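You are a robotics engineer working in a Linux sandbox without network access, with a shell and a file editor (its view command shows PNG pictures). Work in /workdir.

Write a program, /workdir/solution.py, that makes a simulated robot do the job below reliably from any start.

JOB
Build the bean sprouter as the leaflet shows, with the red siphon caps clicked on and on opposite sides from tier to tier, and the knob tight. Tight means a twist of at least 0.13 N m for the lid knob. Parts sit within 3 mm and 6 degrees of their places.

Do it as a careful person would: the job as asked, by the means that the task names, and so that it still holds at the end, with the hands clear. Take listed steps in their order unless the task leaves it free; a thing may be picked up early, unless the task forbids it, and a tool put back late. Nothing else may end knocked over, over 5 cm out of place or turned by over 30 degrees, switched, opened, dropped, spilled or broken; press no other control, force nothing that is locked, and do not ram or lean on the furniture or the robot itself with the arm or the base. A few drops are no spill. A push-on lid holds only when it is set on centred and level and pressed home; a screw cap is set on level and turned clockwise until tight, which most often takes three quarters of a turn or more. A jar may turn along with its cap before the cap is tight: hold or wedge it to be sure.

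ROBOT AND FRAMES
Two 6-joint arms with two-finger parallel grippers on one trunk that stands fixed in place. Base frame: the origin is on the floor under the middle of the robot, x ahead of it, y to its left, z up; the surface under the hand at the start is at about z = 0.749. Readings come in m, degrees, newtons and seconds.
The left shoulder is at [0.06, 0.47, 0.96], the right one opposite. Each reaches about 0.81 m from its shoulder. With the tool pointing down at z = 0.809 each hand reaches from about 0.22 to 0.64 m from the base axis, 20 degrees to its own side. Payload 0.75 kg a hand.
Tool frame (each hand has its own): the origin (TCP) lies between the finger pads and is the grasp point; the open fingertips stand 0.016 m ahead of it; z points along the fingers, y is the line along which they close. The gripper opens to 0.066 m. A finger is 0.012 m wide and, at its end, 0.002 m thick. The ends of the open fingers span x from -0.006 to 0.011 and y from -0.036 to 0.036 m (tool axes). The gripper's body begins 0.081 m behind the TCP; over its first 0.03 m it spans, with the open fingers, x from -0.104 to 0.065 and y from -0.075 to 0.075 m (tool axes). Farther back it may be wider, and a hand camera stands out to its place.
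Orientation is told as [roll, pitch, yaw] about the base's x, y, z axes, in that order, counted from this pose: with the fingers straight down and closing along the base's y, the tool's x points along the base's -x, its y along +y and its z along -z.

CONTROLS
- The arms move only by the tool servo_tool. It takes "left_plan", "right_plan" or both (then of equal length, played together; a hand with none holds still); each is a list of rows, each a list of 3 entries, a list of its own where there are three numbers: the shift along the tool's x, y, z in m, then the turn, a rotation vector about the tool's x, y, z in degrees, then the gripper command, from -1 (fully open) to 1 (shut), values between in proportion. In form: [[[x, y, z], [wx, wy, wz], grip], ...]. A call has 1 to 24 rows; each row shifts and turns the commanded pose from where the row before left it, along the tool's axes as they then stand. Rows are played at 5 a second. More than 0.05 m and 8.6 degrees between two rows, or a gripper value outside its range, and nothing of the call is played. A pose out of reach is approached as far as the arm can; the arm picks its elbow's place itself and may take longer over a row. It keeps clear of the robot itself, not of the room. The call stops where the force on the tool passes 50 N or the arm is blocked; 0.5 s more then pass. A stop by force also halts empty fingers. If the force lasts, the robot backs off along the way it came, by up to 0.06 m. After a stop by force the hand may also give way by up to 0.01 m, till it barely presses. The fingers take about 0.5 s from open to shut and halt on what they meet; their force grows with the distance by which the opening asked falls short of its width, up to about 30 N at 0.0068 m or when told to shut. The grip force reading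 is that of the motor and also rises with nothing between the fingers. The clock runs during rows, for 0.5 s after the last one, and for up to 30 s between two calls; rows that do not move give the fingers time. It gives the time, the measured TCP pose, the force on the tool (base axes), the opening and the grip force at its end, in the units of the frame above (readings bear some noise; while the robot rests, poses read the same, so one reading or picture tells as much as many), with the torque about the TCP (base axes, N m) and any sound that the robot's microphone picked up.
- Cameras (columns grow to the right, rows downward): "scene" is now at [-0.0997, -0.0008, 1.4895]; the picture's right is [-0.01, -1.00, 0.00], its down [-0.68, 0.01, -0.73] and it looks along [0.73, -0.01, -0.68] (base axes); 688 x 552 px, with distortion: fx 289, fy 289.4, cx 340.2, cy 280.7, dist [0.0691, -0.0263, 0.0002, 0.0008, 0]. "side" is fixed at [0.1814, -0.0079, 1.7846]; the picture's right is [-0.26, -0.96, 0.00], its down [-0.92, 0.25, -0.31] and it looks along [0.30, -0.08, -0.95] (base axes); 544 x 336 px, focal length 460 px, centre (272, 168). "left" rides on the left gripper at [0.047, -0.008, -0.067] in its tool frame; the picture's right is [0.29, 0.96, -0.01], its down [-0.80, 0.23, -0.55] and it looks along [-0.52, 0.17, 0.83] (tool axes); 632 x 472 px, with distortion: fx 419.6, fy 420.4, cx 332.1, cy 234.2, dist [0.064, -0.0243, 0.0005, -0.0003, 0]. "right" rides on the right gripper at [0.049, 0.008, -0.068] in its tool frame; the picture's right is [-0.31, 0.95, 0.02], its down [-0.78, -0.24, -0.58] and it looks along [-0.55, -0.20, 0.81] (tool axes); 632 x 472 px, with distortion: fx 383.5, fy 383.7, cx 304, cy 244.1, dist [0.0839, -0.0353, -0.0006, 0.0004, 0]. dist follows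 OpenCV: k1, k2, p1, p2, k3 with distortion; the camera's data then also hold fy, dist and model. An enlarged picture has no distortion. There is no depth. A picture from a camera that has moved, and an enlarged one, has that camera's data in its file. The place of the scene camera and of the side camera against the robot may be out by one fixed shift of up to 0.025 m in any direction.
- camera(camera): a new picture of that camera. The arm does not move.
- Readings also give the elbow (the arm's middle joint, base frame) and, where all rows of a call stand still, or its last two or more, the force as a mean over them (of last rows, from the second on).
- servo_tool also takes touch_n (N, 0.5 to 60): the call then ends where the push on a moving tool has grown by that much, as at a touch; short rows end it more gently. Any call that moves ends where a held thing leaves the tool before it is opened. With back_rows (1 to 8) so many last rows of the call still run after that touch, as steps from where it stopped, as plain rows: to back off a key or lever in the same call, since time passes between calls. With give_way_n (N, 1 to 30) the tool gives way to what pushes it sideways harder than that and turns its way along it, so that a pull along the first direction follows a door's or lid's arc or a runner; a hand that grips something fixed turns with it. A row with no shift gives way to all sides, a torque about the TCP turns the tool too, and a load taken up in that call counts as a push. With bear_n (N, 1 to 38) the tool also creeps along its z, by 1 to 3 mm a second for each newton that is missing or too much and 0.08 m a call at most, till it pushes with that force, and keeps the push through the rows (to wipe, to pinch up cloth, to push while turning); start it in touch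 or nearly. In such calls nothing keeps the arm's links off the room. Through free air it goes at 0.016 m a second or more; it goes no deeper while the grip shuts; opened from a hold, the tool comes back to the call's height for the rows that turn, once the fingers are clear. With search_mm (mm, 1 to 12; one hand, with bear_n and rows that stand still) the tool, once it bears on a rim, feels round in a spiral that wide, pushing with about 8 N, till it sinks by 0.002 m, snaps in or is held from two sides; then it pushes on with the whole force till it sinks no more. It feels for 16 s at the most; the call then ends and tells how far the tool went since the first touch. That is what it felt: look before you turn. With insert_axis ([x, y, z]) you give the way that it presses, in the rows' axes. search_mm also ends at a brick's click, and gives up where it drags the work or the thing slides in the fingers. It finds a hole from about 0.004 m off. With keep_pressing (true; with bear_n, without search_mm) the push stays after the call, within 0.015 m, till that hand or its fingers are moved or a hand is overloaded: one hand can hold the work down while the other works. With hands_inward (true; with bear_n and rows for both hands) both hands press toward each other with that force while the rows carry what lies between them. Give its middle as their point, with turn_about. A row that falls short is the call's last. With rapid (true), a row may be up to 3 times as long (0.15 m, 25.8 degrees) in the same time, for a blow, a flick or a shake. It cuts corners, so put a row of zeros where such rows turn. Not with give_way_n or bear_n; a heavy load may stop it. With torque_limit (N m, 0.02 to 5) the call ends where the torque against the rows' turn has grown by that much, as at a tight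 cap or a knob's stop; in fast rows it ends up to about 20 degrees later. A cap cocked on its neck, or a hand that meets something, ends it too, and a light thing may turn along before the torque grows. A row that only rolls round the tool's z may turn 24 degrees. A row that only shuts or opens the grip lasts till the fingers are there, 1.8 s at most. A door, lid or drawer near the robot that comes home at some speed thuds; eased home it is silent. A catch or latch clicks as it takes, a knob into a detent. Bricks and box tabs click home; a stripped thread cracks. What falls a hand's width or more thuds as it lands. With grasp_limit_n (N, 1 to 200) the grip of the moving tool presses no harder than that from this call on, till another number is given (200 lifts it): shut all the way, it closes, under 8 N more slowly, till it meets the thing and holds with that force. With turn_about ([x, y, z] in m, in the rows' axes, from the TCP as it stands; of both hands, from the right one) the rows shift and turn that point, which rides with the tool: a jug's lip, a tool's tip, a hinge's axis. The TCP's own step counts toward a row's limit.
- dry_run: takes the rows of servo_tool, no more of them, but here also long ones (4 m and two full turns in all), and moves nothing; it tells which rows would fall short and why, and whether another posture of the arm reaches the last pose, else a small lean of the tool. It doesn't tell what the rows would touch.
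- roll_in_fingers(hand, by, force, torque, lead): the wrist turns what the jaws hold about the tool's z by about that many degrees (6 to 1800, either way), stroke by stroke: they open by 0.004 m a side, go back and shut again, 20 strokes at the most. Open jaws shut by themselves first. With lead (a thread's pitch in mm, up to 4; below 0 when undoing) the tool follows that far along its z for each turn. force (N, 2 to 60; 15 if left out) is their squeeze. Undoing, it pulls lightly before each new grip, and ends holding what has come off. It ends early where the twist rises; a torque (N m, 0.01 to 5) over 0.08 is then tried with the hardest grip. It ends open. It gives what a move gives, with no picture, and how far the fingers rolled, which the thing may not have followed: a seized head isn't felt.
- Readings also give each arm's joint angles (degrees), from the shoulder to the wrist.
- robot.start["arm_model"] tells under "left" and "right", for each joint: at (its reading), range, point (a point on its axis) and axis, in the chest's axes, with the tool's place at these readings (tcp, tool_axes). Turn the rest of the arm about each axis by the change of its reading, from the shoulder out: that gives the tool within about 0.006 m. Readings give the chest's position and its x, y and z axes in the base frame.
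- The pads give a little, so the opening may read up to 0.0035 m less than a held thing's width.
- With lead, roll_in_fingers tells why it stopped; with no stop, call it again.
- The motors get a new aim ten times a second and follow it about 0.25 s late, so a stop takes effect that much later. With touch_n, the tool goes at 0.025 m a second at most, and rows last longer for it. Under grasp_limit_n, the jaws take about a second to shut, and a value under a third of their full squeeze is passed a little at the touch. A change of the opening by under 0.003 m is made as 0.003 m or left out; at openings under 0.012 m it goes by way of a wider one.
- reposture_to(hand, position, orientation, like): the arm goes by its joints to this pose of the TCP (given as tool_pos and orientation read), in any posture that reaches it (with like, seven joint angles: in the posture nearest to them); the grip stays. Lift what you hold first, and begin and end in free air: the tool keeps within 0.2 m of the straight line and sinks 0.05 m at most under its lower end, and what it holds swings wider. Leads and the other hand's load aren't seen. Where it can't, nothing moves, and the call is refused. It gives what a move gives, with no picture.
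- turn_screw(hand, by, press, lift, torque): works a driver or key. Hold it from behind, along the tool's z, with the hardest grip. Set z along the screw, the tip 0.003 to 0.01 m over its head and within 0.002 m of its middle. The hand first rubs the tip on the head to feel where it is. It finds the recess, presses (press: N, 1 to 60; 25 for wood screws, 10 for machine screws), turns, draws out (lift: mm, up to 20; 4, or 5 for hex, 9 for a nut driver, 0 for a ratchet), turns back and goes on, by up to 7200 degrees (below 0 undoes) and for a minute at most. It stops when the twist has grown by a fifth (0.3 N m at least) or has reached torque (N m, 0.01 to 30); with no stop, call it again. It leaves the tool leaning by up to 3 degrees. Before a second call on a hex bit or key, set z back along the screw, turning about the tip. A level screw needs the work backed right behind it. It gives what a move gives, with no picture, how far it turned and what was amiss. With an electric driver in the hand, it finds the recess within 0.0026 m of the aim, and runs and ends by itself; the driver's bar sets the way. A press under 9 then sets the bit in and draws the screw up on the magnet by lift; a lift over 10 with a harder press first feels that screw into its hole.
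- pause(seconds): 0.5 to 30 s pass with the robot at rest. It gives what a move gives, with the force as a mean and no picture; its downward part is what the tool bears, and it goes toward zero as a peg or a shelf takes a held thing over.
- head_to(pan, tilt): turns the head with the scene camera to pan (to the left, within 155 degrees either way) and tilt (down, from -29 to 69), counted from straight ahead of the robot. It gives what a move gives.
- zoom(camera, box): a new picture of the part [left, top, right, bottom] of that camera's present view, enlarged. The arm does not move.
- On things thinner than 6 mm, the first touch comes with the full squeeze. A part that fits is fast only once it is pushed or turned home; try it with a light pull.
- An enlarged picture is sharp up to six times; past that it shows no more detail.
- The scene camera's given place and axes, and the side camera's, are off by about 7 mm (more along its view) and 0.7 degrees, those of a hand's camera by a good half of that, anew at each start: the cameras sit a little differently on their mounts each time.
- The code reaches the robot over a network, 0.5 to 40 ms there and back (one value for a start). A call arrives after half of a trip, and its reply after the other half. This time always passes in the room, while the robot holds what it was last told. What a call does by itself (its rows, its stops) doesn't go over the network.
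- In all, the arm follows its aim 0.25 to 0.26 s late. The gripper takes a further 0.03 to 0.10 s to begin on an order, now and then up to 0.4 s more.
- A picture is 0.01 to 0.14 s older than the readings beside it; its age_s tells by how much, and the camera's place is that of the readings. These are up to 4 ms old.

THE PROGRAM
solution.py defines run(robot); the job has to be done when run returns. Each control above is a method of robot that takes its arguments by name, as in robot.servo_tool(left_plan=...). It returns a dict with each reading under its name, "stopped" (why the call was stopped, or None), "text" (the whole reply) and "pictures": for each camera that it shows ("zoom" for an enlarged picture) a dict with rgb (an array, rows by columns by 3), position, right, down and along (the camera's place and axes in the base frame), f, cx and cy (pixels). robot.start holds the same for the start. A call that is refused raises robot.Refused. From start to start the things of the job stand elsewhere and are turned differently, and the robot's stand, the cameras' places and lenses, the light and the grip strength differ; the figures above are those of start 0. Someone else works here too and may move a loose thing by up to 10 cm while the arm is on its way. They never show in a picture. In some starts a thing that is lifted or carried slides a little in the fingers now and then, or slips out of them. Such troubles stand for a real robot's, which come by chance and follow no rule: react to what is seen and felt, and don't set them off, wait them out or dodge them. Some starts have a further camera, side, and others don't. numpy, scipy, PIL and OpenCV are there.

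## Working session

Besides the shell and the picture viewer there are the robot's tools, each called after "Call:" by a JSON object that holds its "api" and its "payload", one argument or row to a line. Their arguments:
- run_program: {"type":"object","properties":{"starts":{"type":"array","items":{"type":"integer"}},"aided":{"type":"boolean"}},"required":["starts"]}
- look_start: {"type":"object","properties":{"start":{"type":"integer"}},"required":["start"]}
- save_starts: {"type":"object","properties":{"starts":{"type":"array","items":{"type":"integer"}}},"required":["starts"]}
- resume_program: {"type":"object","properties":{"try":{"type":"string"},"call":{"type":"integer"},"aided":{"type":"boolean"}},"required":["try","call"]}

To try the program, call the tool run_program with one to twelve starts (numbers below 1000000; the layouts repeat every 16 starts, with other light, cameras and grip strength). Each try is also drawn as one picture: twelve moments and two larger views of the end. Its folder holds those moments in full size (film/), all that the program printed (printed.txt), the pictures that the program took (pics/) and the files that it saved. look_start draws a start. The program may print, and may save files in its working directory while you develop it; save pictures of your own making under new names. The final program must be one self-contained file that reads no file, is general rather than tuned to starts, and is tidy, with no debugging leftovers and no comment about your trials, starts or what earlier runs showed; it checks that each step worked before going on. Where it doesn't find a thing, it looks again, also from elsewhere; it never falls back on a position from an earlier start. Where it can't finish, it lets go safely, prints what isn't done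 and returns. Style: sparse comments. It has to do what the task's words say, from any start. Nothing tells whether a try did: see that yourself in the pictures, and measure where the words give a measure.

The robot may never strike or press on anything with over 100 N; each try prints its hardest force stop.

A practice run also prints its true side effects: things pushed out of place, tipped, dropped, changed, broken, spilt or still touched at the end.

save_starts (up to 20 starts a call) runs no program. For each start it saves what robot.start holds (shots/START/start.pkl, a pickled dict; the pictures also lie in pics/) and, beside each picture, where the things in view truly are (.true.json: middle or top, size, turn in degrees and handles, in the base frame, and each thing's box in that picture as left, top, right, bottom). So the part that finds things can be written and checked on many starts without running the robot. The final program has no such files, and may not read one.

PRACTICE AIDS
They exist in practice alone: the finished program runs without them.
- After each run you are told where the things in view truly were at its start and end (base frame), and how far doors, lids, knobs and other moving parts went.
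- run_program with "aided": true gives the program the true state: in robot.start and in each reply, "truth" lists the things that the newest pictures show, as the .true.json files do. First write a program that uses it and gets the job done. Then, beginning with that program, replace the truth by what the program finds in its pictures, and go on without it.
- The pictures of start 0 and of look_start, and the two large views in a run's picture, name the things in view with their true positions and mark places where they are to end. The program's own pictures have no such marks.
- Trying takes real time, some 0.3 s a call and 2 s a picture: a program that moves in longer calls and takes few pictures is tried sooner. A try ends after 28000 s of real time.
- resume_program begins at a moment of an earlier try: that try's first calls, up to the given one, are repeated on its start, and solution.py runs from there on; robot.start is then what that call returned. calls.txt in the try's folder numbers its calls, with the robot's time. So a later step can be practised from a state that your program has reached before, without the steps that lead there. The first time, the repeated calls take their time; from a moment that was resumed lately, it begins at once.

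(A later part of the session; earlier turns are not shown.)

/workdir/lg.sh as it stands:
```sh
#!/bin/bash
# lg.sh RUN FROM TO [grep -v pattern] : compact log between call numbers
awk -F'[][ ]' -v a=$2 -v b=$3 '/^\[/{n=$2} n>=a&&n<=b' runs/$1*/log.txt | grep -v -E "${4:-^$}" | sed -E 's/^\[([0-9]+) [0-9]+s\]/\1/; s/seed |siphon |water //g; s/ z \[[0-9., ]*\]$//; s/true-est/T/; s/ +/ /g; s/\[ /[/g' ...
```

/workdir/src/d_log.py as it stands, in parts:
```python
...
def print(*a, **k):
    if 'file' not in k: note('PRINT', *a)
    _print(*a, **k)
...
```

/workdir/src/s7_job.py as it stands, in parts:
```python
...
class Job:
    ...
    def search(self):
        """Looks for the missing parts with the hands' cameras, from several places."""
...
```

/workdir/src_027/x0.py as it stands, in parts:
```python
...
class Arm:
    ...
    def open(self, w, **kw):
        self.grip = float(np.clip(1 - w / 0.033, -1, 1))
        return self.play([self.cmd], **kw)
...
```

View /workdir/runs/030_start89/film.png

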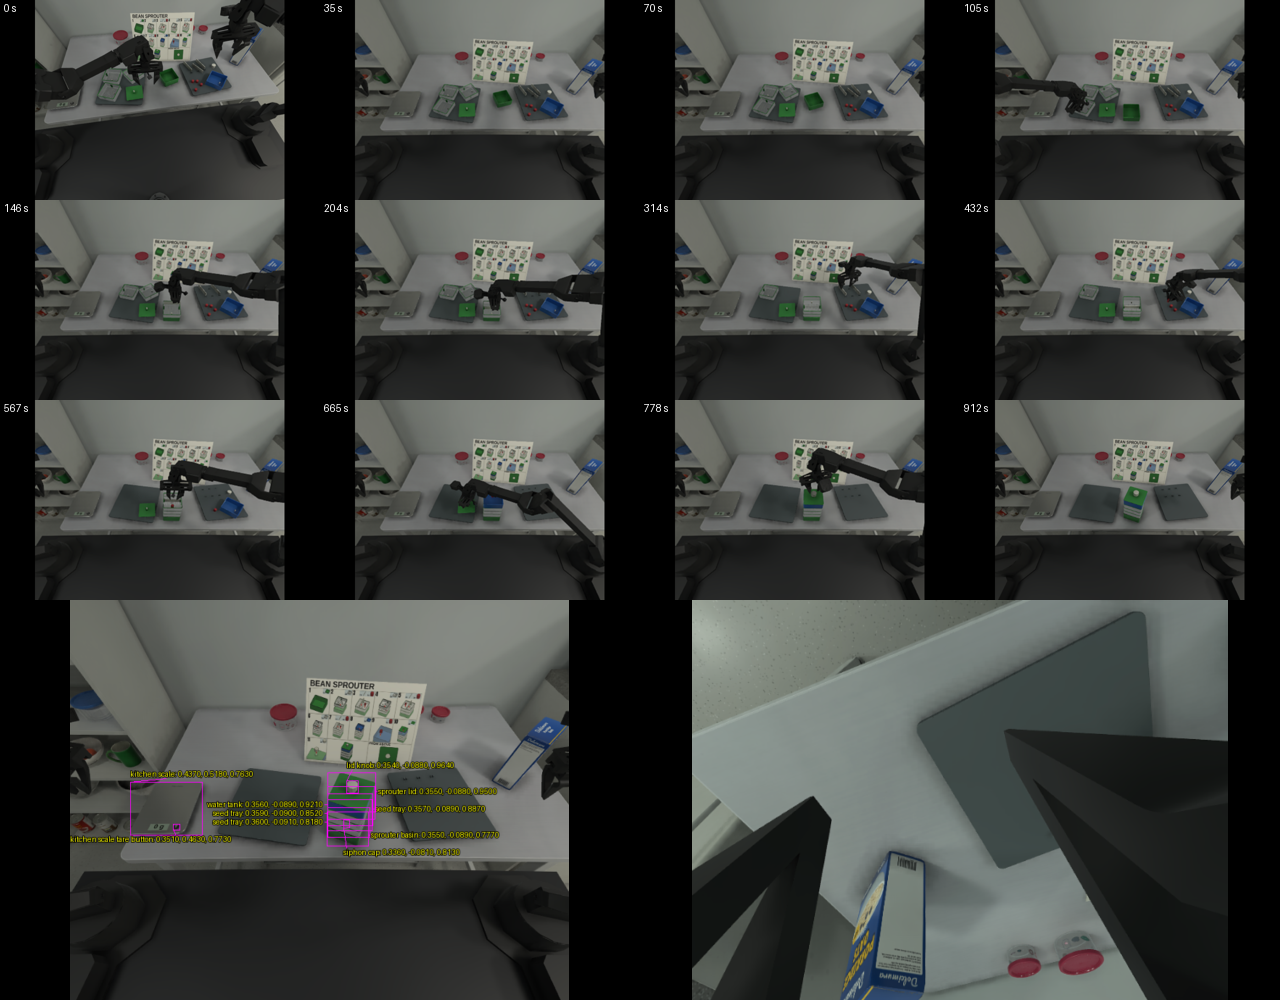

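```bash
cd /workdir && cat src/s3*.py src/s5*.py
```

```text
# ---------------------------------------------------------------- the parts, at nominal size

class Kind:
    """A sort of part. Its origin is the middle of its top (of the plate, for the lid)."""

    def __init__(self, name, count, period, body, *shapes):
        self.name, self.count, self.period, self.body, self.shapes = name, count, period * DEG, body, shapes
        self.half, self.height = body.max(0)[:2], -body[:, 2].min()
        self.big = self.half.min() > 50
        self.level = TABLE if name == 'basin' else TRAY_BOARD if self.big else FITTINGS_BOARD


def plain(name, count, period, tint, body):
    return Kind(name, count, period, body, Solid(tint, body))


def vessel(depth):
    return prism(55, 8, (0, 0), (0, -depth), (3.8, -depth - 6))


TIER = 36
SLOT = -11
SPOUT = np.array([28.0, 0.0, -23.0])
STUD = prism(4, 4, (0, 11), (0, 20), (1, 21))
BASIN = plain('basin', 1, 90, 'green', vessel(42))
TANK = Kind('water tank', 1, 90, vessel(TIER), Solid('blue', prism(55, 8, (0, 0), (0, -35.6))))
TRAY = Kind('seed tray', 3, 90, vessel(TIER), Ring('green', 55, 8, (0, 0), (3, 0), (0, -3), (3, -3)))
LID = Kind('lid', 1, 90, vessel(4), Solid('green', prism(54.8, 7.6, (0, 0), (0, -2.8))), Solid('cream', STUD, 30))
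CAP = plain('siphon cap', 4, 1, 'red', prism(9, 9, (1.6, 0), (0, -1.6), (0.2, -20)))
KNOB = plain('lid knob', 1, 1, 'cream', prism(14.8, 14.8, (0.8, 0), (0, -0.8), (0, -20)))
DIVIDER = plain('divider', 3, 180, 'cream', cuboid((-1.5, 1.5), (-51.2, 51.2), (-26, 0)))
KINDS = (TRAY, TANK, BASIN, LID, CAP, KNOB, DIVIDER)


class Trouble(Exception):
    pass


class Spot:
    """A place on a level surface, whose height is entry `level` of the filter."""

    def __init__(self, level, x, y):
        self.level, self.x, self.y = level, x, y

    def pose(self, x):
        return shift(self.x, self.y, x[..., self.level])


class Thing:
    """A part, at `rest` on its `base`: a spot, another part or a hand."""

    def __init__(self, belief, kind):
        self.belief, self.kind = belief, kind
        self.block = belief.add(np.ones(6))
        self.base = self.rest = self.pivot = self.lost_at = None
        self.votes, self.misses = np.zeros(4), 0

    def put(self, base, rest, sigma, pivot=None):
        self.base, self.rest, self.pivot = base, rest, rest if pivot is None else pivot
        self.belief.reset(self.block, sigma)

    def loosen(self, sigma):
        self.belief.loosen(self.block, sigma)

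    def local(self, x=None):
        x = self.belief.x if x is None else x
        return scaled(nudge(self.pivot, x[..., self.block]) @ inv(self.pivot) @ self.rest, x[..., SIZE])

    def pose(self, x=None):
        x = self.belief.x if x is None else x
        return self.base.pose(x) @ self.local(x)

    def root(self):
        return self.base.root() if isinstance(self.base, Thing) else self

    def rests_on(self, other):
        return self is other or isinstance(self.base, Thing) and self.base.rests_on(other)

    def key(self):
        """The turn that brings x to the spout's side."""
        return turn(z=QUARTER * self.votes.argmax())

    def hull(self):
        return moved(self.pose(), self.kind.body * self.belief.x[SIZE])


# ---------------------------------------------------------------- finding and following the parts

SHOVES = np.outer([1, 4, 12], spread(2.5, 0.1, 0.02, 1.7))
PLAY = spread(0.6, 0.01, 0.01, 0.5)
TUMBLES = np.outer([1, 3], spread(2, 2.5, 2, 2.5))
SLIPS = np.outer([1, 1.8], [1.5, 0.2, 2.2, 0.6 * DEG, 3 * DEG, 0.6 * DEG])


class World:
    def __init__(self, robot):
        self.robot, self.belief = robot, Belief()
        self.gains = {name: grey_gain(picture) for name, picture in robot.start['pictures'].items()}
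        self.head = self.belief.add(spread(11, 11, 0.6, 0.6))
        self.arms = [Arm(robot, self.belief, name) for name in ('left', 'right')]
        self.things, self.ghosts, self.overview = [], [], None
        self.missing = [Thing(self.belief, kind) for kind in KINDS for _ in range(kind.count)]

    @property
    def size(self):
        return self.belief.x[SIZE]

    def all(self, kind):
        return [thing for thing in self.things if thing.kind is kind]

    def hand_view(self, arm):
        view = View(self.robot.camera(camera=arm.name)['pictures'][arm.name], self.gains[arm.name])
        view.arm, view.pose = arm, lambda x, q=arm.q: arm.pose(x, q) @ arm.lens(x)
        return view

    def scene_view(self, points, focal):
        """The head camera's view, enlarged to this focal length round each of the points."""
        if self.overview is None:
            self.robot.head_to(pan=0, tilt=52)
            self.overview = View(self.robot.camera(camera='scene')['pictures']['scene'], 1)
        whole, tiles = self.overview, []
        half = np.array(whole.size) * whole.f / focal / 2
        for middle in whole.pixel(moved(inv(nudge(whole.stated, self.belief.x[self.head])), np.array(points, float))):
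            middle = np.clip(middle, half, whole.size - half)
            box = np.r_[middle - half, middle + half].round().astype(int).tolist()
            tiles.append(self.robot.zoom(camera='scene', box=box)['pictures']['zoom'])
        view = View(mosaic(tiles) if len(tiles) > 1 else tiles[0], self.gains['scene'])
        view.arm, view.pose = None, lambda x, stated=view.stated: nudge(stated, x[..., self.head])
        return view

    def table_view(self):
        return self.scene_view([(450, y, 780) for y in (440, -20, -480)], 1000)

    def blank(self, view, thing=None):
        """Blanks out the hands, and what stands on or in front of the thing."""
        def away(part):
            return norm(part.hull().mean(0) - eye[:3, 3])
        eye = view.pose(self.belief.x)
        bodies = [moved(arm.pose(), body) for arm in self.arms for body in arm.bodies()[:4 if arm is view.arm else None]]
        if thing is not None:
            bodies += [other.hull() for other in self.things
                       if not thing.rests_on(other) and (other.rests_on(thing) or away(other) < away(thing))]
        view.hide([moved(inv(eye), body) for body in bodies])

    def in_view(self, view, thing):
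        return lambda x: scaled(inv(view.pose(x)) @ thing.pose(x), 1 / x[..., SIZE])

    def match(self, view, thing, *looser):
        self.blank(view, thing)
        expected, best = self.belief.predict(self.in_view(view, thing), *looser), None
        for seed in range(3):
            match = Match(view, thing.kind.shapes, *expected, seed)
            if best is None or match.quality > best.quality:
                best = match
            if best.quality > 0.85:
                break
        return best

    def accept(self, view, thing, match):
        through_arm = (view.arm is not None) != (thing.base in self.arms)
        pivot = shift(z=85) if view.arm else match.pose
        sigma = spread(0.35, 0.35, 0.15, 0.15) if through_arm else spread(0.12, 0.12, 0.08, 0.08)
        slack = gap(nudge(pivot, np.diag(sigma)) @ inv(pivot) @ match.pose, match.pose).T
        self.belief.update(match.residual(self.in_view(view, thing), slack))
        if thing.kind in (TRAY, TANK):
            thing.votes += self.spout_votes(view, thing.kind, match.pose)

    def see(self, view, thing, shown=0.25, quality=0.55, doubts=(), loose=None):
        """Measures a thing and tells whether it is there (None if hidden). It, or `loose`, may have moved by `doubts`."""
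        match, loose = self.match(view, thing), loose or thing
        if match.shown < shown:
            return None
        enough = shown if thing.base is view.arm else max(shown, 0.2)
        for sigma in doubts:
            if (match.quality < 0.7 or match.surprise > 4) and match.shown >= enough:
                wider = self.match(view, thing, loose.block, sigma)
                needed = max((0.95 if match.surprise > 4 else 1.25) * match.quality * match.shown, enough)
                if wider.quality > 0.82 and wider.surprise < 4 and wider.quality * wider.shown > needed:
                    loose.loosen(sigma)
                    match = wider
        found = match.quality >= quality and match.surprise < 8
        if found:
            self.accept(view, thing, match)
        return found

    def spout_votes(self, view, kind, M):
        """For each quarter turn, how much the picture shows a spout, and a tray's ribs, where they would be."""
        def level(tint, points):
            pixels = view.pixel(moved(M @ turn(z=QUARTER * np.arange(4)), points))
            return view.sample(tint, pixels), view.clear[view.index(pixels)].all(1)
        circle = contour(1, 1, 0, 3)[0]
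        (top, _), (around, clear) = [level('cream' if kind is TRAY else 'white', SPOUT + r * circle) for r in (2, 6.5)]
        votes = clear * np.clip(8 * (np.median(top, 1) / (np.median(around, 1) + 1) - 1), -0.3, 1)
        if kind is TRAY:
            for side in (1, -1):
                ribs, clear = level('green', cuboid((SLOT - 3.4, SLOT + 3.4), (47.5 * side, 50 * side), (-15, -21, -27)))
                votes += clear * np.clip(np.median(ribs, 1) / 12, 0, 1)
        return votes

    def see_fingers(self, view, brightest):
        """The fingers are what stays dark in all views. Their outline tells how the camera sits on its bracket."""
        def pose_of(x):
            return inv(view.arm.lens(x))
        view.tints['black'] = np.clip(150 * (0.7 - brightest / np.median(brightest)), 0, 45)
        view.hide([])
        shapes = [Solid('black', finger) for finger in both_fingers(FINGER, view.arm.width)]
        match = max((Match(view, shapes, *self.belief.predict(pose_of), seed) for seed in range(5)),
                    key=lambda match: match.quality)
        if match.quality > 0.5:
            self.belief.update(match.residual(pose_of, np.diag(spread(0.12, 0.25, 0.1, 0.1))))

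    def stand(self, thing, x, y, yaw, sigma):
        thing.put(Spot(thing.kind.level, x, y), shift(z=thing.kind.height) @ turn(z=yaw), sigma)

    def haunt(self, thing):
        """The middle and the radius of the area where a missing thing may be."""
        caps = [cap.pose()[:2, 3] for cap in self.all(CAP)]
        if thing.lost_at is not None:
            return thing.lost_at, 140 + 70 * thing.misses
        return (np.mean(caps, 0), 300) if caps and not thing.kind.big else (np.array([460, -60]), 620)

    def candidates(self, view, kind, level, haunts):
        """Places on a level, as (x, y, yaw), where the outline of a kind meets edges; the best first."""
        eye = inv(view.pose(self.belief.x))
        tolerance = 6 if kind is TRAY else 5 if kind.big else 3.5
        step = tolerance * (1 if kind.big else 0.8)
        offsets = cuboid(np.arange(-40, 40, step), np.arange(-40, 40, step), [0])
        shifts = frame(offsets @ eye[:3, :3].T / self.size, np.eye(3))
        found = []
        for cell in cuboid(range(220, 720, 80), range(-640, 641, 80), [level + kind.height * self.size]):
            at = view.index(view.pixel(moved(eye, cell + offsets)))
            if (all(norm(cell[:2] - middle) > radius + 50 for middle, radius in haunts)
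                    or not (view.clear[at] & ((view.tints[kind.shapes[0].tint][at] > 12) | (kind is TRAY))).any()):
                continue
            for yaw in np.arange(0, kind.period, tolerance / 45):
                M = scaled(eye @ shift(*cell) @ turn(z=yaw), 1 / self.size)
                score = view.likeness(kind.shapes, M, shifts @ M, 0.7 * tolerance * view.f[0] / max(M[2, 3], 50))
                found += [(score[i], *(cell + offsets[i])[:2], yaw) for i in np.argsort(-score)[:3 if kind.big else 30]]
        chosen = []
        for score, *place in sorted(found, reverse=True):
            if score < 0.4 or len(chosen) > 3 * kind.count + 4:
                break
            if all(norm(np.subtract(place, other)[:2]) > (20 if kind.half.max() > 50 else 10) for other in chosen):
                chosen.append(place)
        return chosen

    def looks_right(self, view, kind, M):
        """Whether the inside of a fitted outline has the colour of the kind, and a divider has two ends."""
        shape, mask = kind.shapes[0], np.zeros_like(view.clear)
        for value, margin in ((1, 7), (0, 2), (2, 0)):
            view.paint(mask, moved(M, shape.points.reshape(-1, 3)), value, margin)
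        around, inside = [(mask == value) & (view.clear > 0) for value in (1, 2)]
        if not (inside.any() and around.any()):
            return False
        if kind is DIVIDER:
            here, *along = view.likeness(kind.shapes, M, M @ shift(y=[0, -50, 50]), 1.5)
            if max(along) > 0.85 * here:
                return False
        tint = view.tints[shape.tint][inside]
        if shape.tint == 'cream':
            pale = view.tints['white'] > 0.7 * view.rgb.max(2)
            return (pale[inside].mean() > 0.85 and (kind is KNOB or pale[around].mean() > 0.7)
                    and np.median(tint) > np.median(view.tints['cream'][around]) + 12)
        return (np.mean(tint > 0.15 * view.rgb[inside].max(1)) > 0.6) != (kind is TRAY)

    def crowded(self, thing):
        middle = thing.pose()[None, :3, 3]
        return any((np.abs(moved(inv(other.pose()), middle)[0, :2]) < other.kind.half + 0.5 * thing.kind.half.min()).all()
                   for other in self.things if other is not thing and other.base not in self.arms)

    def spot(self, view, thing, places, doubt):
        """Stands the thing at the first of the places where it shows and no other part is."""
        middle, radius = self.haunt(thing)
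        for place in places:
            self.stand(thing, *place, doubt)
            if (norm(place[:2] - middle) > radius or self.crowded(thing)
                    or any(kind is thing.kind and norm(at - place[:2]) < 20 for kind, at in self.ghosts)):
                continue
            match = self.match(view, thing)
            if (match.shown > 0.5 and match.quality > (0.62 if thing.kind is DIVIDER else 0.78)
                    and self.looks_right(view, thing.kind, match.pose)):
                thing.votes = np.zeros(4)
                thing.loosen(spread(200, 0, 0, 30))
                self.accept(view, thing, match)
                if not self.crowded(thing):
                    return True
        return False

    def lose(self, thing):
        thing.lost_at, thing.misses = thing.pose()[:2, 3], 0
        self.things.remove(thing)
        self.missing.append(thing)

    def survey(self, view):
        """Looks for the missing parts. One that was never moved stands on its own board."""
        for kind in KINDS:
            wanted = [thing for thing in self.missing if thing.kind is kind]
            self.blank(view)
            places = self.candidates(view, kind, self.belief.x[kind.level], [self.haunt(thing) for thing in wanted])
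            for thing in wanted:
                tidy = thing.lost_at is None
                doubt = spread(4, 1 if kind.big else 0.3, 0.15, 3) if tidy else spread(9, 12, 3 if kind.big else 0.5, 3)
                if self.spot(view, thing, places, doubt):
                    thing.misses = 0
                    self.missing.remove(thing)
                    self.things.append(thing)
```

```bash
cd /workdir && cat src/s6*.py src/s1*.py
```

```text
# ---------------------------------------------------------------- choosing grasps

HOVER = 45
PINCH = shift(3, 0, 10)
GRIP_DOUBT = np.array([1, 0.4, 1.3, 1.2 * DEG, 1.2 * DEG, 0.7 * DEG])


def hand_points(opening):
    def between(a, b, n):
        return np.linspace(a, b, n).reshape(-1, 3)
    edges = np.linspace(FINGER[:4], FINGER[4:], 8)
    finger = np.r_[between(edges[:, [0, 2]], edges[:, [1, 3]], 3), FINGER_ROOT]
    return np.concatenate(both_fingers(finger, opening) + [between(box[::2], box[::2][[1, 3, 0, 2]], 4) for box in PALM])


def opening_for(kind, size):
    return {CAP: 18 * size + 10, KNOB: 30 * size + 10, LID: 22 * size + 14}.get(kind, 13)


def grasps(kind, size):
    """Tool poses in the axes of a part, and how unwelcome each is."""
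    if kind in (CAP, KNOB, LID):
        pinches = [(0, 0, 6 if kind is LID else -11, yaw) for yaw in np.arange(0, 360, 15) * DEG]
    elif kind is DIVIDER:
        pinches = [(0, y, -9, yaw) for y, yaw in ((-16, QUARTER), (-28, QUARTER), (16, -QUARTER), (28, -QUARTER))]
    else:
        pinches = [(*turn(z=wall)[:2, :2] @ [53.7, along], -16, wall + flip) for wall in QUARTER * np.arange(4)
                   for along in (0, 12, -12, 26, -26) for flip in (QUARTER, -QUARTER)]
        pinches = [p for p in pinches if kind is not TRAY or abs(p[0] - SLOT) > 20]
    x, y, z, yaw, lean = np.array([(*pinch, lean) for pinch in pinches for lean in range(-40, 41, 8)]).T
    poses = shift(size * x, size * y, size * z) @ turn(z=yaw) @ DOWN @ turn(y=lean * DEG)
    off_centre = np.abs(x * np.cos(yaw) + y * np.sin(yaw))
    return poses @ shift(0 if kind is KNOB else -3, 0, -12), (lean / 12) ** 2 + (off_centre / 20) ** 2


def strain(arm, poses, rise):
    room = np.minimum(arm.solve(poses)[1], arm.solve(shift(z=rise) @ poses)[1])
    return np.where(room < 3, 1000 - room, 0) + (np.maximum(35 - room, 0) / 20) ** 2


def crowding(world, poses, opening, ignore):
    points, cost = moved(poses, hand_points(opening)), 0
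    for thing in world.things:
        T = thing.pose()
        if thing is not ignore and norm(T[:2, 3] - poses[..., :2, 3], axis=-1).min() < 200:
            local = moved(inv(T), points)
            half = thing.kind.half * world.size
            corner = min(half.min(), 15 if thing.kind is KNOB else 9)
            beside = norm(np.maximum(np.abs(local[..., :2]) - half + corner, 0), axis=-1) - corner
            if thing.kind in (TRAY, TANK, BASIN):
                beside = np.maximum(beside, -3 - beside)
            room = np.maximum(beside, local[..., 2]) - np.where(hand_points(opening)[:, 2] < -35, 8, 0)
            cost = cost + (np.maximum(7 - room.min(-1), 0) / 1.5) ** 2
    middles = np.array([thing.pose()[:2, 3] for thing in world.things])
    overhang = np.maximum(points[..., 0] - middles[:, 0].max(), middles[:, 1].min() - points[..., 1]).max(-1)
    return cost + (np.maximum(overhang - 80, 0) / 40) ** 2


class Plan:
    """The best arm and grasp for carrying a thing to `place`, and the spin about the vertical it arrives with."""

    def __init__(self, world, thing, place):
        kind, start = thing.kind, thing.pose() @ thing.key()
        opening = opening_for(kind, world.size)
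        spins = turn(z=np.arange(0, 2 * np.pi - 0.01, max(kind.period, 15 * DEG)))
        if thing.base in world.arms:
            arms, holds, unwelcome = [thing.base], inv(thing.local() @ thing.key())[None], 0
        else:
            arms, (holds, unwelcome) = world.arms, grasps(kind, world.size)
            unwelcome = unwelcome + crowding(world, start @ holds, opening, thing)
        ends = (place @ spins @ holds[:, None]).reshape(-1, 4, 4)
        _, first, same = np.unique(ends.round(2), axis=0, return_index=True, return_inverse=True)
        ends, same = ends[first], same.reshape(len(holds), -1)
        awkward = 0.3 * (1 + ends[:, 0, 0])
        if kind is CAP:
            awkward += crowding(world, ends, opening + 3, thing)
        self.thing, self.cost = thing, np.inf
        for arm in arms:
            cost = (strain(arm, ends, 20 if kind is KNOB else HOVER) + awkward)[same]
            cost += 0.1 * np.abs(arm.solve(ends)[0][same, 5] - arm.solve(start @ holds)[0][:, 5:])
            if thing.base is not arm:
                cost += (unwelcome + strain(arm, start @ holds, HOVER))[:, None]
            if kind in (TRAY, TANK):
                cost[:, 1:] += [200, 300, 200]
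            i, j = np.unravel_index(cost.argmin(), cost.shape)
            if cost[i, j] < self.cost:
                self.cost, self.arm, self.hold, self.spin = cost[i, j], arm, holds[i], spins[j]


def vantage(arm, point, distance, roll):
    """A pose that looks at the point, from as nearly above as the arm reaches."""
    outward = point - arm.shoulder[:3, 3]
    poses = (shift(*point) @ turn(z=np.arctan2(outward[1], outward[0])) @ turn(y=-DEG * np.arange(0, 50, 3))
             @ shift(z=distance) @ turn(z=roll * DEG) @ DOWN)
    room = arm.solve(poses)[1]
    return poses[np.argmax(np.minimum(room, 15))]


def building_site(world, view):
    """A pose for the basin on bare table, where both arms can work on the stack."""
    basin, (left, right) = world.all(BASIN)[0], world.arms
    eye = inv(view.pose(world.belief.x))
    grid = vector(*np.meshgrid(np.arange(150, 700, 2), np.arange(-450, 350, 2), indexing='ij'), world.belief.x[TABLE])
    at = view.index(view.pixel(moved(eye, grid)))
    brightness = np.log(cv2.medianBlur(view.tints['white'][at], 5) + 5)
    under, around = [view.paint(np.zeros_like(view.valid), moved(eye, basin.hull()), 1, margin)[at] > 0
                     for margin in (12, 45)]
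    even = cv2.morphologyEx(brightness, cv2.MORPH_GRADIENT, np.ones((3, 3))) < 0.12
    bare = under | even & (brightness > np.median(brightness[around & ~under]) - 0.3) & (view.valid[at] > 0)
    others = [thing for thing in world.things if thing is not basin]
    front = min(thing.hull()[:, 0].min() for thing in others) - 15
    bare &= grid[..., 0] > front
    patches = cv2.connectedComponents(np.uint8(bare), connectivity=4)[1]
    room = 2 * cv2.distanceTransform(np.uint8(patches == np.median(patches[under])), cv2.DIST_C, 3) - 55 * world.size

    def away(T):
        return norm(grid[..., :2] - T[:2, 3], axis=-1)
    cost = np.maximum(8 - room, 0) ** 2
    cost += (np.maximum(away(right.shoulder) - 495, 0) / 8) ** 2 + (np.maximum(away(left.shoulder) - 480, 0) / 30) ** 2
    for thing in others:
        cost += (np.maximum((190 if thing.kind.big else 160) - away(thing.pose()), 0) / 15) ** 2
    return grid.reshape(-1, 3)[cost.argmin()]
"""Builds the bean sprouter. Lengths are in mm, angles in radians, poses are 4x4 matrices."""
import contextlib
import itertools
import re

import cv2
import numpy as np
from numpy.linalg import inv, norm
from scipy.spatial.transform import Rotation

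DEG = np.pi / 180
QUARTER = np.pi / 2
UP = np.array([0.0, 0.0, 1.0])
DOWN = np.diag([-1.0, 1.0, -1.0, 1.0])


# ---------------------------------------------------------------- poses (all take batches)

def vector(*parts):
    return np.stack(np.broadcast_arrays(*parts), -1).astype(float)


def unit(v):
    return v / np.maximum(norm(v, axis=-1, keepdims=True), 1e-12)


def frame(p, R):
    T = np.zeros(np.broadcast_shapes(np.shape(p)[:-1], np.shape(R)[:-2]) + (4, 4))
    T[..., :3, :3], T[..., :3, 3], T[..., 3, 3] = R, p, 1
    return T


def shift(x=0, y=0, z=0):
    return frame(vector(x, y, z), np.eye(3))


def turn(x=0, y=0, z=0):
    return frame(np.zeros(3), Rotation.from_rotvec(vector(x, y, z)).as_matrix())


def nudge(T, d):
    """T shifted by d[:3] and turned about its own origin by d[3:], both in the outer axes."""
    return frame(T[..., :3, 3] + d[..., :3], Rotation.from_rotvec(d[..., 3:]).as_matrix() @ T[..., :3, :3])


def gap(A, B):
    """The nudge that takes B to A."""
    R = A[..., :3, :3] @ np.swapaxes(B[..., :3, :3], -1, -2)
    return np.concatenate([A[..., :3, 3] - B[..., :3, 3], Rotation.from_matrix(R).as_rotvec()], -1)


def moved(T, points):
    return points @ np.swapaxes(T[..., :3, :3], -1, -2) + T[..., None, :3, 3]


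def scaled(T, factor):
    return frame(T[..., :3, 3] * np.asarray(factor)[..., None], T[..., :3, :3])


def spread(across, along, tilt, yaw):
    return np.array([across, across, along, tilt * DEG, tilt * DEG, yaw * DEG])


SIZE, TABLE, TRAY_BOARD, FITTINGS_BOARD = range(4)


class Belief:
    """Iterated Kalman filter over every unknown: calibration, size, heights and poses."""

    def __init__(self):
        self.x, self.P = np.array([1.0, 749, 770, 770]), np.diag([0.045, 1, 1, 1]) ** 2
        self.P[TABLE:, TABLE:] += 8 ** 2
        self.commit()

    def commit(self):
        self.prior, self.pending = (self.x.copy(), self.P.copy()), []

    def add(self, sigma):
        block = slice(len(self.x), len(self.x) + len(sigma))
        self.x, self.P = np.pad(self.x, (0, len(sigma))), np.pad(self.P, (0, len(sigma)))
        self.loosen(block, sigma)
        return block

    def loosen(self, block, sigma):
        self.P[block, block] += np.diag(np.square(sigma))
        self.commit()

    def reset(self, block, sigma):
        self.x[block] = self.P[block] = self.P[:, block] = 0
        self.loosen(block, sigma)

    def probes(self):
        return self.x + 1e-5 * np.eye(len(self.x) + 1, len(self.x), -1)

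    def predict(self, pose_of, block=slice(0), sigma=0):
        """A pose and its covariance, as if the block were looser by sigma."""
        T = pose_of(self.probes())
        J = gap(T[1:], T[0]) * 1e5
        return T[0], J.T @ self.P @ J + J[block].T * np.square(sigma) @ J[block]

    def update(self, residual):
        """All uncommitted measurements are weighed anew, so a wrong one can be outvoted."""
        self.pending.append(residual)
        x0, P0 = self.prior
        stiffness = inv(P0)
        for tolerance in (400, 60, 20):
            H, g = stiffness.copy(), stiffness @ (self.x - x0)
            for measure in self.pending:
                r = measure(self.probes())
                J = (r[1:] - r[0]) * 1e5
                fresh = measure is residual and tolerance == 400
                weight = 1 if fresh else 1 / (1 + r[0] @ r[0] / tolerance)
                H += weight * J @ J.T
                g += weight * J @ r[0]
            self.P = inv(H)
            self.x = self.x - self.P @ g
```

```bash
cd /workdir && W=420 ./lg.sh 030_start89 772 2000 | tail -32; cat vw.py | head -40; python3 vw.py 030_start89:153 030_start89:153:cream 030_start89:223
```

```text
812 v812 right lid knob q0.92 s1.00 z0.6 [-0.13 -0.02 -0.69 0.1 -0.08 -0.02] T [2.2 -1.9 0. ] yaw 27.5 tilt 4/3.8
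814 lower (1.4,1.2,3.4|0.6|2N9) (-0.3,1.1,-0.1|0.2|2N8)
815 settle (0.1,0.8,23.6|0.2|2N9)
819 lower (-0.3,-0.1,16.5|0.3|2N9) (-0.3,-0.5,9.1|0.2|1N7) (0.3,-1.5,1.5|0.2|1N3) (-0.1,-0.9,0.2|0.3|-1N5)
823 settle (-0.0,0.8,1.3|0.1|-1N5) (-0.6,1.3,1.0|0.2|0N0) (-0.6,1.3,1.0|0.2|1N4) (0.7,-0.7,0.8|0.3|-1N3)
850 v850 right lid q1.00 s0.45 z2.7 [2.19 -5.47 -0.77 -0.3 -0.16 -5.41] T [4.2 -6.8 0.2] yaw -6.4 tilt 4/3.4
850 v850 right lid knob q0.89 s1.00 z0.8 [-0.01 -0.15 -1.03 -0.04 -0.01 0.01] T [2.7 -1.7 -0.3] yaw -3.1 tilt 4/3.8
852 lower (-0.4,2.3,4.1|0.6|1N9) (-0.5,-0.8,0.2|0.2|2N8)
856 lower (0.8,0.4,19.9|0.5|-0N0) (0.9,0.7,11.0|0.1|2N1) (0.3,0.5,5.6|0.2|3N2) (-0.6,-0.1,-4.2|0.2|2N4)
883 v883 right lid q1.00 s0.47 z1.7 [1.61 -3.14 -0.41 -0.26 -0.15 -3.04] T [3.6 -4.7 0.3] yaw -4.0 tilt 4/3.4
883 v883 right lid knob q0.90 s1.00 z1.0 [0.03 -0.08 -1.24 0.09 0.03 0. ] T [2.6 -2.5 -0.5] yaw -39.0 tilt 4/3.9
885 lower (-0.5,0.7,3.5|0.5|2N9) (0.3,-0.1,-0.4|0.3|3N9)
889 lower (0.8,0.0,15.5|0.2|2N9) (-0.1,-0.1,10.4|0.3|2N7) (-0.2,-1.3,4.3|0.3|1N1) (0.8,-0.5,-0.7|0.2|1N1)
892 settle (-0.9,0.8,-1.6|0.4|1N4) (-0.8,0.1,-5.2|0.4|1N8) (0.2,-0.6,-1.4|0.2|0N7)
908 SQUARE
909 v909 scene basin q1.00 s0.40 z6.0 [0.22 -7.84 -0.04 -0. 0.01 -18.16] T [1.1 -8.7 3.1] yaw -18.6 tilt 0/0.1
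909 v909 scene basin q1.00 s0.40 z5.3 [0.22 -7.87 -0.05 -0. 0.01 -18.2 ] T [1.1 -8.7 3.1] yaw -18.6 tilt 0/0.1
909 v909 scene basin q1.00 s0.41 z2.5 [0.21 -7.94 -0.06 -0.01 0.01 -18.32] T [1.1 -8.7 3.1] yaw -18.6 tilt 0/0.1
909 v909 scene basin q1.00 s0.50 z0.5 [0.13 0.1 -0.13 0.02 -0. 0.07] T [1.4 -1.1 3.1] yaw -0.3 tilt 0/0.1
909 v909 scene lid q1.00 s0.50 z1.0 [0.22 -0.51 -0.48 -0.07 -0.02 -1.42] T [1.5 -2.6 0.3] yaw -2.1 tilt 4/3.5
911 v911 scene basin q1.00 s0.49 z0.2 [0.19 0.09 -0.09 0.01 -0. 0.03] T [1.4 -1.1 3.3] yaw -0.3 tilt 0/0.1
911 v911 scene basin q1.00 s0.49 z0.4 [0.17 0.07 -0.12 0.01 -0. 0.02] T [1.3 -1.1 3.3] yaw -0.3 tilt 0/0.1
911 v911 scene lid q1.00 s0.50 z1.3 [1.66 0.18 -0.43 -0.05 -0.02 1.41] T [2.9 -2.1 1.6] yaw 1.4 tilt 3/3.5
913 v913 scene basin q1.00 s0.48 z0.2 [0.22 0.13 -0.08 0.01 -0. 0.03] T [1.3 -1.1 3.4] yaw -0.3 tilt 0/0.1
913 v913 scene basin q1.00 s0.49 z0.4 [0.16 0.07 -0.11 0.01 -0. 0.02] T [1.2 -1.1 3.4] yaw -0.3 tilt 0/0.1
913 v913 scene lid q1.00 s0.49 z1.3 [2.17 0.54 -0.32 -0.01 -0.02 1.45] T [2.7 -1.6 1.6] yaw 1.0 tilt 3/3.5
915 v915 scene basin q1.00 s0.50 z0.2 [0.01 0.01 -0.08 0.01 -0. 0.05] T [1.1 -1.1 3.5] yaw -0.3 tilt 0/0.1
915 v915 scene basin q1.00 s0.49 z0.4 [0.16 0.07 -0.11 0.01 -0. 0.02] T [1.3 -1.1 3.5] yaw -0.3 tilt 0/0.1
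915 v915 scene lid q1.00 s0.50 z1.7 [3.14 1.55 0.11 0.06 -0.01 1.27] T [4.1 -1.2 3.6] yaw 1.5 tilt 3/3.5
916 SQUARED (0.9,-0.2,0.1|1.5|1N3) (2.1,-0.6,0.3|3.1|0N6) (4.4,-0.2,2.5|4.5|0N8) (4.7,-0.5,2.6|5.0|1N5) [-0.91 -1.1 -147.8 1.2 3.19 0.61] twist -0.02
917 TWIST -61/-3N/0.02o -150/3N/-0.02o -150/0N/0.03 -149/5N/0.06 -148/5N/0.05 -132/2N/0.10 -116/8N/0.02 -100/1N/0.07 -84/6N/0.03 -68/6N/0.03 -52/4N/0.03 -36/3N/-0.01 -20/-0N/0.00 -4/2N/0.01 12/13N/0.06 28/5N/0.07 44/6N/0.05 60/5N/0.04 76/6N/0.09 92/7N/0.06 108/7N/0.04 124/4N/0.04 140/5N/0.01 156/5N/0.04 156/0N/0.03 156/1N/0.02o 1/2N/0.01o -150/3N/0.01o -150/6N/0.00 -149/5N/0.02 -147/1N/0.00 -131/3N/0.07 -116/9N/0.04 
918 PRINT The sprouter is built.
# vw.py RUN:N[:tint] ... : first (nominal) matches drawn on view, beside the tint map
exec(open('lib.py').read())
ims=[];R={}
for a in sys.argv[1:]:
    name,n,*t=a.split(':'); n=int(n); r=R.setdefault(name,None) or Run(name); R[name]=r; v=r.view(n); items=[]; seen=set()
    for m in r.M:
        if m[0]==n and m[7] not in seen:
            seen.add(m[7]); v.clear=np.unpackbits(m[10])[:v.valid.size].reshape(v.valid.shape)
            items.append(([k for k in KINDS if k.name==m[1]][0].shapes,m[5],(255,255,0) if m[2] else (255,0,255)))
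    ims.append(draw(v,items,.9))
    if t: ims.append(cv2.resize(np.repeat(np.uint8(np.clip(v.tints[t[0]]*(4 if t[0]=='green' else 2),0,255))[...,None],3,2),None,fx=.9,fy=.9))
show(ims,3 if len(ims)!=4 else 2)
```

View /workdir/pics/m.png

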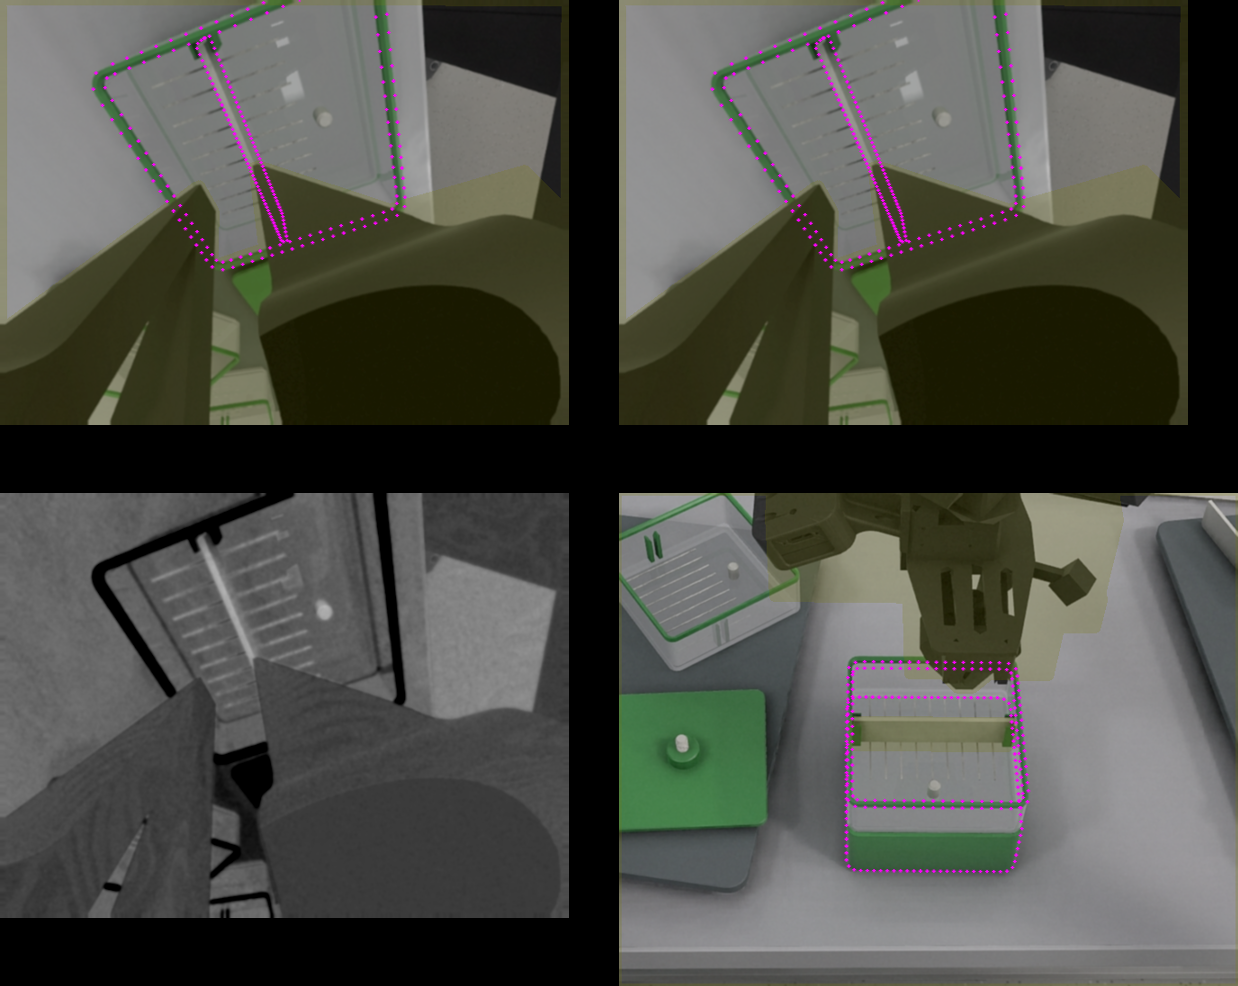

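```bash
cd /workdir && cat lib.py; grep -n "class Match" -A95 src/s2*.py; ls runs | tr '\n' ' '; df -h . | tail -1
```

```text
import os; os.environ["OMP_NUM_THREADS"]=os.environ["OPENBLAS_NUM_THREADS"]="1"
import pickle, glob, sys, time
for _f in sorted(glob.glob('/workdir/src/s[0-9]_*.py')): exec(compile(open(_f).read(),_f,'exec'))
np.set_printoptions(precision=2,suppress=True,linewidth=200)
def readT(r,h): return frame(1000*np.array(r[h+'_tool_pos']),Rotation.from_euler('xyz',r[h+'_orientation'],degrees=True).as_matrix())@DOWN
def draw(view,items,k=1.5,gamma=.75):
    im=np.uint8(np.clip((np.clip(view.rgb,0,255)/255)**gamma*255,0,255))
    im[view.clear==0]=im[view.clear==0]*.8+np.array([25,25,0])
    im=cv2.resize(im,None,fx=k,fy=k,interpolation=cv2.INTER_CUBIC)
    for it in items:
        shapes,M=it[:2]; col=it[2] if len(it)>2 else (255,0,255)
        for s in shapes:
            for p in view.pixel(moved(M,view.trace(s,M)[0])):
                if abs(p).max()<5000: cv2.circle(im,tuple((((p+.5)*k-.5)*16).astype(int).tolist()),18,col,-1,cv2.LINE_AA,4)
    return im
def show(ims,cols=3,name='pics/m.png'):
    h=max(i.shape[0] for i in ims); w=max(i.shape[1] for i in ims)
    M=np.zeros((h*((len(ims)+cols-1)//cols),w*cols,3),np.uint8)
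    for k,i in enumerate(ims): M[k//cols*h:k//cols*h+i.shape[0],k%cols*w:k%cols*w+i.shape[1]]=i
    cv2.imwrite('/workdir/'+name,M[...,::-1])
def edge_pixels(v,shape,M,reach=3):
    P,n=v.trace(shape,M); C=moved(M,P); u=v.pixel(C); ok=(v.clear[v.index(u)]>0)&(C[:,2]>15)
    o,f,J,_=v.edges([shape],M,reach)
    return (u[ok]+o[:,None]*n[ok])[f]
def hull_dist(v,shape,M,q):
    u=v.pixel(moved(M,shape.points)); h=u[cv2.convexHull(np.float32(u),returnPoints=False)[:,0]]
    e=np.roll(h,-1,0)-h; n=unit(e[:,::-1]*[1,-1]); n*=np.sign(np.sum(n*(h-h.mean(0)),1))[:,None]
    return (q@n.T-np.sum(n*h,1)).max(1)
def gn(f,z,its=4,c=1.):
    for _ in range(its):
        r=f(z); J=np.stack([(f(z+1e-3*e)-r)*1e3 for e in np.eye(len(z))],1); w=1/(1+(r/c)**2)**2
        H=J.T*w@J+np.eye(len(z)); z=z-np.linalg.solve(H,J.T*w@r+z)
    return z,f(z),np.sqrt(np.diag(inv(H)))
def plot(curves,w=300,h=220,title='',xr=None,yr=None):
    im=np.full((h,w,3),255,np.uint8); A=np.concatenate([np.c_[x,y] for x,y in curves]); lo,hi=A.min(0)-1e-6,A.max(0)+1e-6
    if xr: lo[0],hi[0]=xr
    if yr: lo[1],hi[1]=yr
    for (x,y),c in zip(curves,itertools.cycle([(220,0,0),(0,150,0),(0,0,220),(200,150,0),(0,170,170),(170,0,170)])):
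        p=np.int32((np.c_[x,y]-lo)/(hi-lo)*[w-10,-(h-24)]+[5,h-5]); cv2.polylines(im,[p],False,c,1,cv2.LINE_AA)
        for a in p: cv2.circle(im,tuple(a.tolist()),1,c,-1)
    cv2.putText(im,f'{title} x{lo[0]:.1f}..{hi[0]:.1f} y{lo[1]:.2f}..{hi[1]:.2f}',(2,12),0,.4,(0,0,0)); cv2.rectangle(im,(0,0),(w-1,h-1),(150,150,150)); return im
NAMES={'sprouter basin':BASIN,'seed tray':TRAY,'seed divider':DIVIDER,'water tank':TANK,'sprouter lid':LID,'siphon cap':CAP,'lid knob':KNOB}
class Replay:
    def __init__(s,st):
        s.L=pickle.load(open(f'/workdir/runs/009_start{st}/log.pkl','rb')); s.start=pickle.load(open(f'/workdir/shots/{st%16}/start.pkl','rb')); s.start['pictures']['scene']=s.L[0]['pic']; s.i=0
        for h,y in(('left',.52),('right',-.52)): s.start[h+'_tool_pos']=[.27,y,1.05]
        s.truth=list({(t['name'],tuple(t['centre'])):t for l in s.L for t in l['truth']}.values())
    def head_to(s,**k): pass
    def camera(s,camera): return {'pictures':{'scene':s.L[0]['pic']}}
    def zoom(s,**k): s.i+=1; return {'pictures':{'zoom':s.L[s.i]['pic']}}
import json
class Run:
    def __init__(s,name):
        s.dir=glob.glob(f'/workdir/runs/{name}*')[0]; s.st=int(s.dir.split('start')[-1])
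        calls=[l.split() for l in open(s.dir+'/calls.txt')]
        ns=[int(c[0]) for c in calls if c[3] in('camera','zoom')]
        fs=sorted([f for f in glob.glob(s.dir+'/pics/*.png') if '/000_' not in f],key=lambda f:int(f.split('/')[-1].split('_')[0]))
        s.files=dict(zip(ns,fs)); s.M=pickle.load(open(s.dir+'/matches.pkl','rb'))
        s.gains={c:grey_gain(s.load(f'{s.dir}/pics/000_{c}.png')) for c in('left','right','scene')}; s.gains['zoom']=s.gains['scene']
        if os.path.exists(f'/workdir/shots/{s.st}'):
            s.start=pickle.load(open(f'/workdir/shots/{s.st}/start.pkl','rb'))
            s.truth=list({(t['name'],tuple(t['centre'])):t for f in glob.glob(f'/workdir/shots/{s.st}/pics/*.true.json') for t in json.load(open(f))['things'] if t['name'] in NAMES}.values())
    def load(s,f): return dict(json.load(open(f[:-3]+'json')),rgb=cv2.imread(f)[...,::-1])
    def cam(s,n): return s.files[n].split('_')[-1][:-4]
    def view(s,n,table=False): return View(mosaic([s.load(s.files[k]) for k in(n-2,n-1,n)]) if table else s.load(s.files[n]),s.gains[s.cam(n)])
182:class Match:
183-    """Outlines fitted to a view, from a pose M in camera axes that has covariance S."""
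184-
185-    def __init__(self, view, shapes, M, S, seed=0):
186-        self.pose, self.quality, self.surprise = M, 0.0, 0.0
187-        root = np.linalg.cholesky(S + np.diag(spread(0.01, 0.01, 0.01, 0.01) ** 2))
188-        _, _, J, self.shown = view.edges(shapes, M, 2)
189-        if len(J) < 8:
190-            return
191-        blur = np.sqrt(np.mean(np.sum((J @ root) ** 2, 1)))
192-        pool, width, random = np.zeros((1, 6)), 1.4, np.random.default_rng(seed)
193-        while width * blur > 0.8:
194-            trials = np.r_[pool, pool[random.integers(len(pool), size=1500)] + width * random.normal(size=(1500, 6))]
195-            score = view.likeness(shapes, nudge(M, root @ pool[0]), nudge(M, trials @ root.T), 1 + 0.2 * width * blur)
196-            pool = trials[np.argsort(0.003 * np.sum(trials ** 2, 1) - score)[:25]]
197-            width *= 0.6
198-        z = pool[0]
199-        grain = max(1, 0.3 * np.median(norm(J[:, :3], axis=1)))
200-        for reach in np.int32(grain * np.array([5, 4, 3, 3, 2, 2]) + 0.5):
201-            offset, found, J, _ = view.edges(shapes, nudge(M, root @ z), reach)
202-            weight = found / (1 + (offset / (0.4 * reach)) ** 2) ** 2
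203-            A = J @ root
204-            z = z + np.linalg.solve(A.T * weight @ A + np.eye(6), A.T * weight @ offset - z)
205-        self.pose, self.surprise = nudge(M, root @ z), norm(z)
206-        offset, found, J, self.shown = view.edges(shapes, self.pose, reach)
207-        good = found & (np.abs(offset) < 1.2 * grain)
208-        self.offset, self.J = offset[good], J[good]
209-        self.quality = good.mean() if good.sum() >= 8 else 0.0
210-
211-    def residual(self, pose_of, slack):
212-        """The match as a measurement; `slack` spans pose errors that the filter does not model."""
213-        swell = np.hypot(0.4, 0.1 * norm(self.J[:, :3], axis=1, keepdims=True))
214-        common = np.c_[swell, self.J @ slack]
215-        whiten = inv(np.linalg.cholesky(np.eye(len(common)) + common @ common.T))
216-        Q, R = np.linalg.qr(whiten @ self.J)
217-        rest = Q.T @ whiten @ self.offset
218-        return lambda x: gap(pose_of(x), self.pose) @ R.T - rest
219-
220-
221-def mosaic(tiles):
222-    """One picture from enlarged pictures that lie side by side."""
223-    f = tiles[0]['f']
224-    spans = np.array([[np.array([0, 0]) - (t['cx'], t['cy']), np.array(t['rgb'].shape[1::-1]) - (t['cx'], t['cy'])]
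225-                      for t in tiles]) * np.array([f / t['f'] for t in tiles])[:, None, None]
226-    corner = np.array([spans[:, 0, 0].min(), spans[:, 0, 1].max()])
227-    width, height = np.int32([spans[:, 1, 0].max(), spans[:, 1, 1].min()] - corner)
228-    rgb = np.zeros((height, width, 3), np.uint8)
229-    for tile, span in zip(tiles, spans):
230-        k = f / tile['f']
231-        warp = np.c_[k * np.eye(2), span[0] - corner + (k - 1) / 2]
232-        cv2.warpAffine(np.ascontiguousarray(tile['rgb']), warp, (width, height), rgb, borderMode=cv2.BORDER_TRANSPARENT)
233-    return dict(tiles[0], rgb=rgb, cx=-corner[0], cy=-corner[1])
002_start0 003_start0 004_start0 005_start12 005_start6 006_start0 006_start12 007_start0 008_start0 009_start17 009_start18 009_start19 009_start20 009_start21 009_start23 009_start24 009_start25 009_start26 009_start27 009_start29 009_start31 010_start0 011_start0 011_start12 011_start17 011_start6 012_start18 013_start18 013_start33 013_start35 013_start36 014_start33 015_start33 017_start18 017_start36 017_start37 017_start38 019_start18 019_start36 019_start37 019_start38 020_start40 020_start41 020_start42 020_start43 020_start44 020_start45 020_start46 020_start47 021_start48 021_start49 021_start50 021_start51 021_start52 021_start53 021_start54 021_start55 022_start56 022_start57 022_start58 022_start59 022_start60 022_start61 022_start62 022_start63 023_start56 023_start57 023_start61 024_start61 025_start64 025_start65 025_start66 025_start67 025_start68 025_start69 025_start70 025_start71 025_start72 025_start73 025_start74 025_start75 026_start66 026_start69 026_start73 027_start76 027_start77 027_start78 027_start79 027_start80 027_start81 027_start82 027_start83 027_start84 027_start85 027_start86 027_start87 028_start87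 029_start88 029_start89 029_start90 029_start91 029_start92 029_start93 029_start94 029_start95 029_start96 029_start97 029_start98 029_start99 030_start76 030_start82 030_start85 030_start89 030_start95 /dev/vda        252G  8.1G   74G  10% /
```

```bash
cd /workdir && python3 - <<'E'
import re,glob,numpy as np
np.set_printoptions(precision=2,suppress=True,linewidth=160)
D={}
for f in glob.glob('runs/0[23]*/log.txt'):
    if '/022' in f or '/023' in f: continue
    for l in open(f):
        m=re.search(r'AFTER ([a-z ]+) \[([^\]]*)\]',l)
        if m: D.setdefault(m[1],[]).append([float(x) for x in m[2].split()])
for k,v in D.items():
    v=np.array(v); print(k,len(v)); print(' mean',v.mean(0),'sd',v.std(0),'\n max',abs(v).max(0))
E
```

```text
basin 24
 mean [ 0.08  0.37  0.   -0.01 -0.01 -0.12] sd [0.96 1.4  0.   0.01 0.01 0.51] 
 max [2.63 3.8  0.01 0.04 0.02 1.21]
seed tray 71
 mean [ 0.07 -0.12  0.19 -0.04 -0.01 -0.02] sd [0.39 0.36 0.52 0.09 0.2  0.16] 
 max [0.88 1.02 1.32 0.31 1.42 0.42]
divider 73
 mean [-0.52 -0.05 -0.32  0.03  0.27 -0.1 ] sd [0.74 0.43 1.29 0.34 2.21 0.42] 
 max [5.69 2.35 4.19 2.16 8.75 3.05]
water tank 23
 mean [-0.05 -0.02 -0.09  0.01 -0.03 -0.07] sd [0.31 0.29 0.29 0.14 0.14 0.16] 
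 max [0.72 0.69 0.8  0.22 0.33 0.42]
lid 23
 mean [ 0.23  0.23  0.44 -0.03  0.02  0.  ] sd [1.04 0.54 0.33 0.18 0.16 0.22] 
 max [3.08 1.12 1.11 0.4  0.34 0.53]
lid knob 23
 mean [-0.05 -0.01  2.3  -0.17 -0.15  0.01] sd [0.28 0.16 0.72 0.27 0.21 0.05] 
 max [1.07 0.48 3.51 0.52 0.57 0.11]
siphon cap 6
 mean [-0.13  0.2   0.97 -0.07 -0.12 -0.02] sd [0.08 0.22 0.19 0.14 0.2  0.02] 
 max [0.29 0.6  1.34 0.21 0.31 0.04]
```

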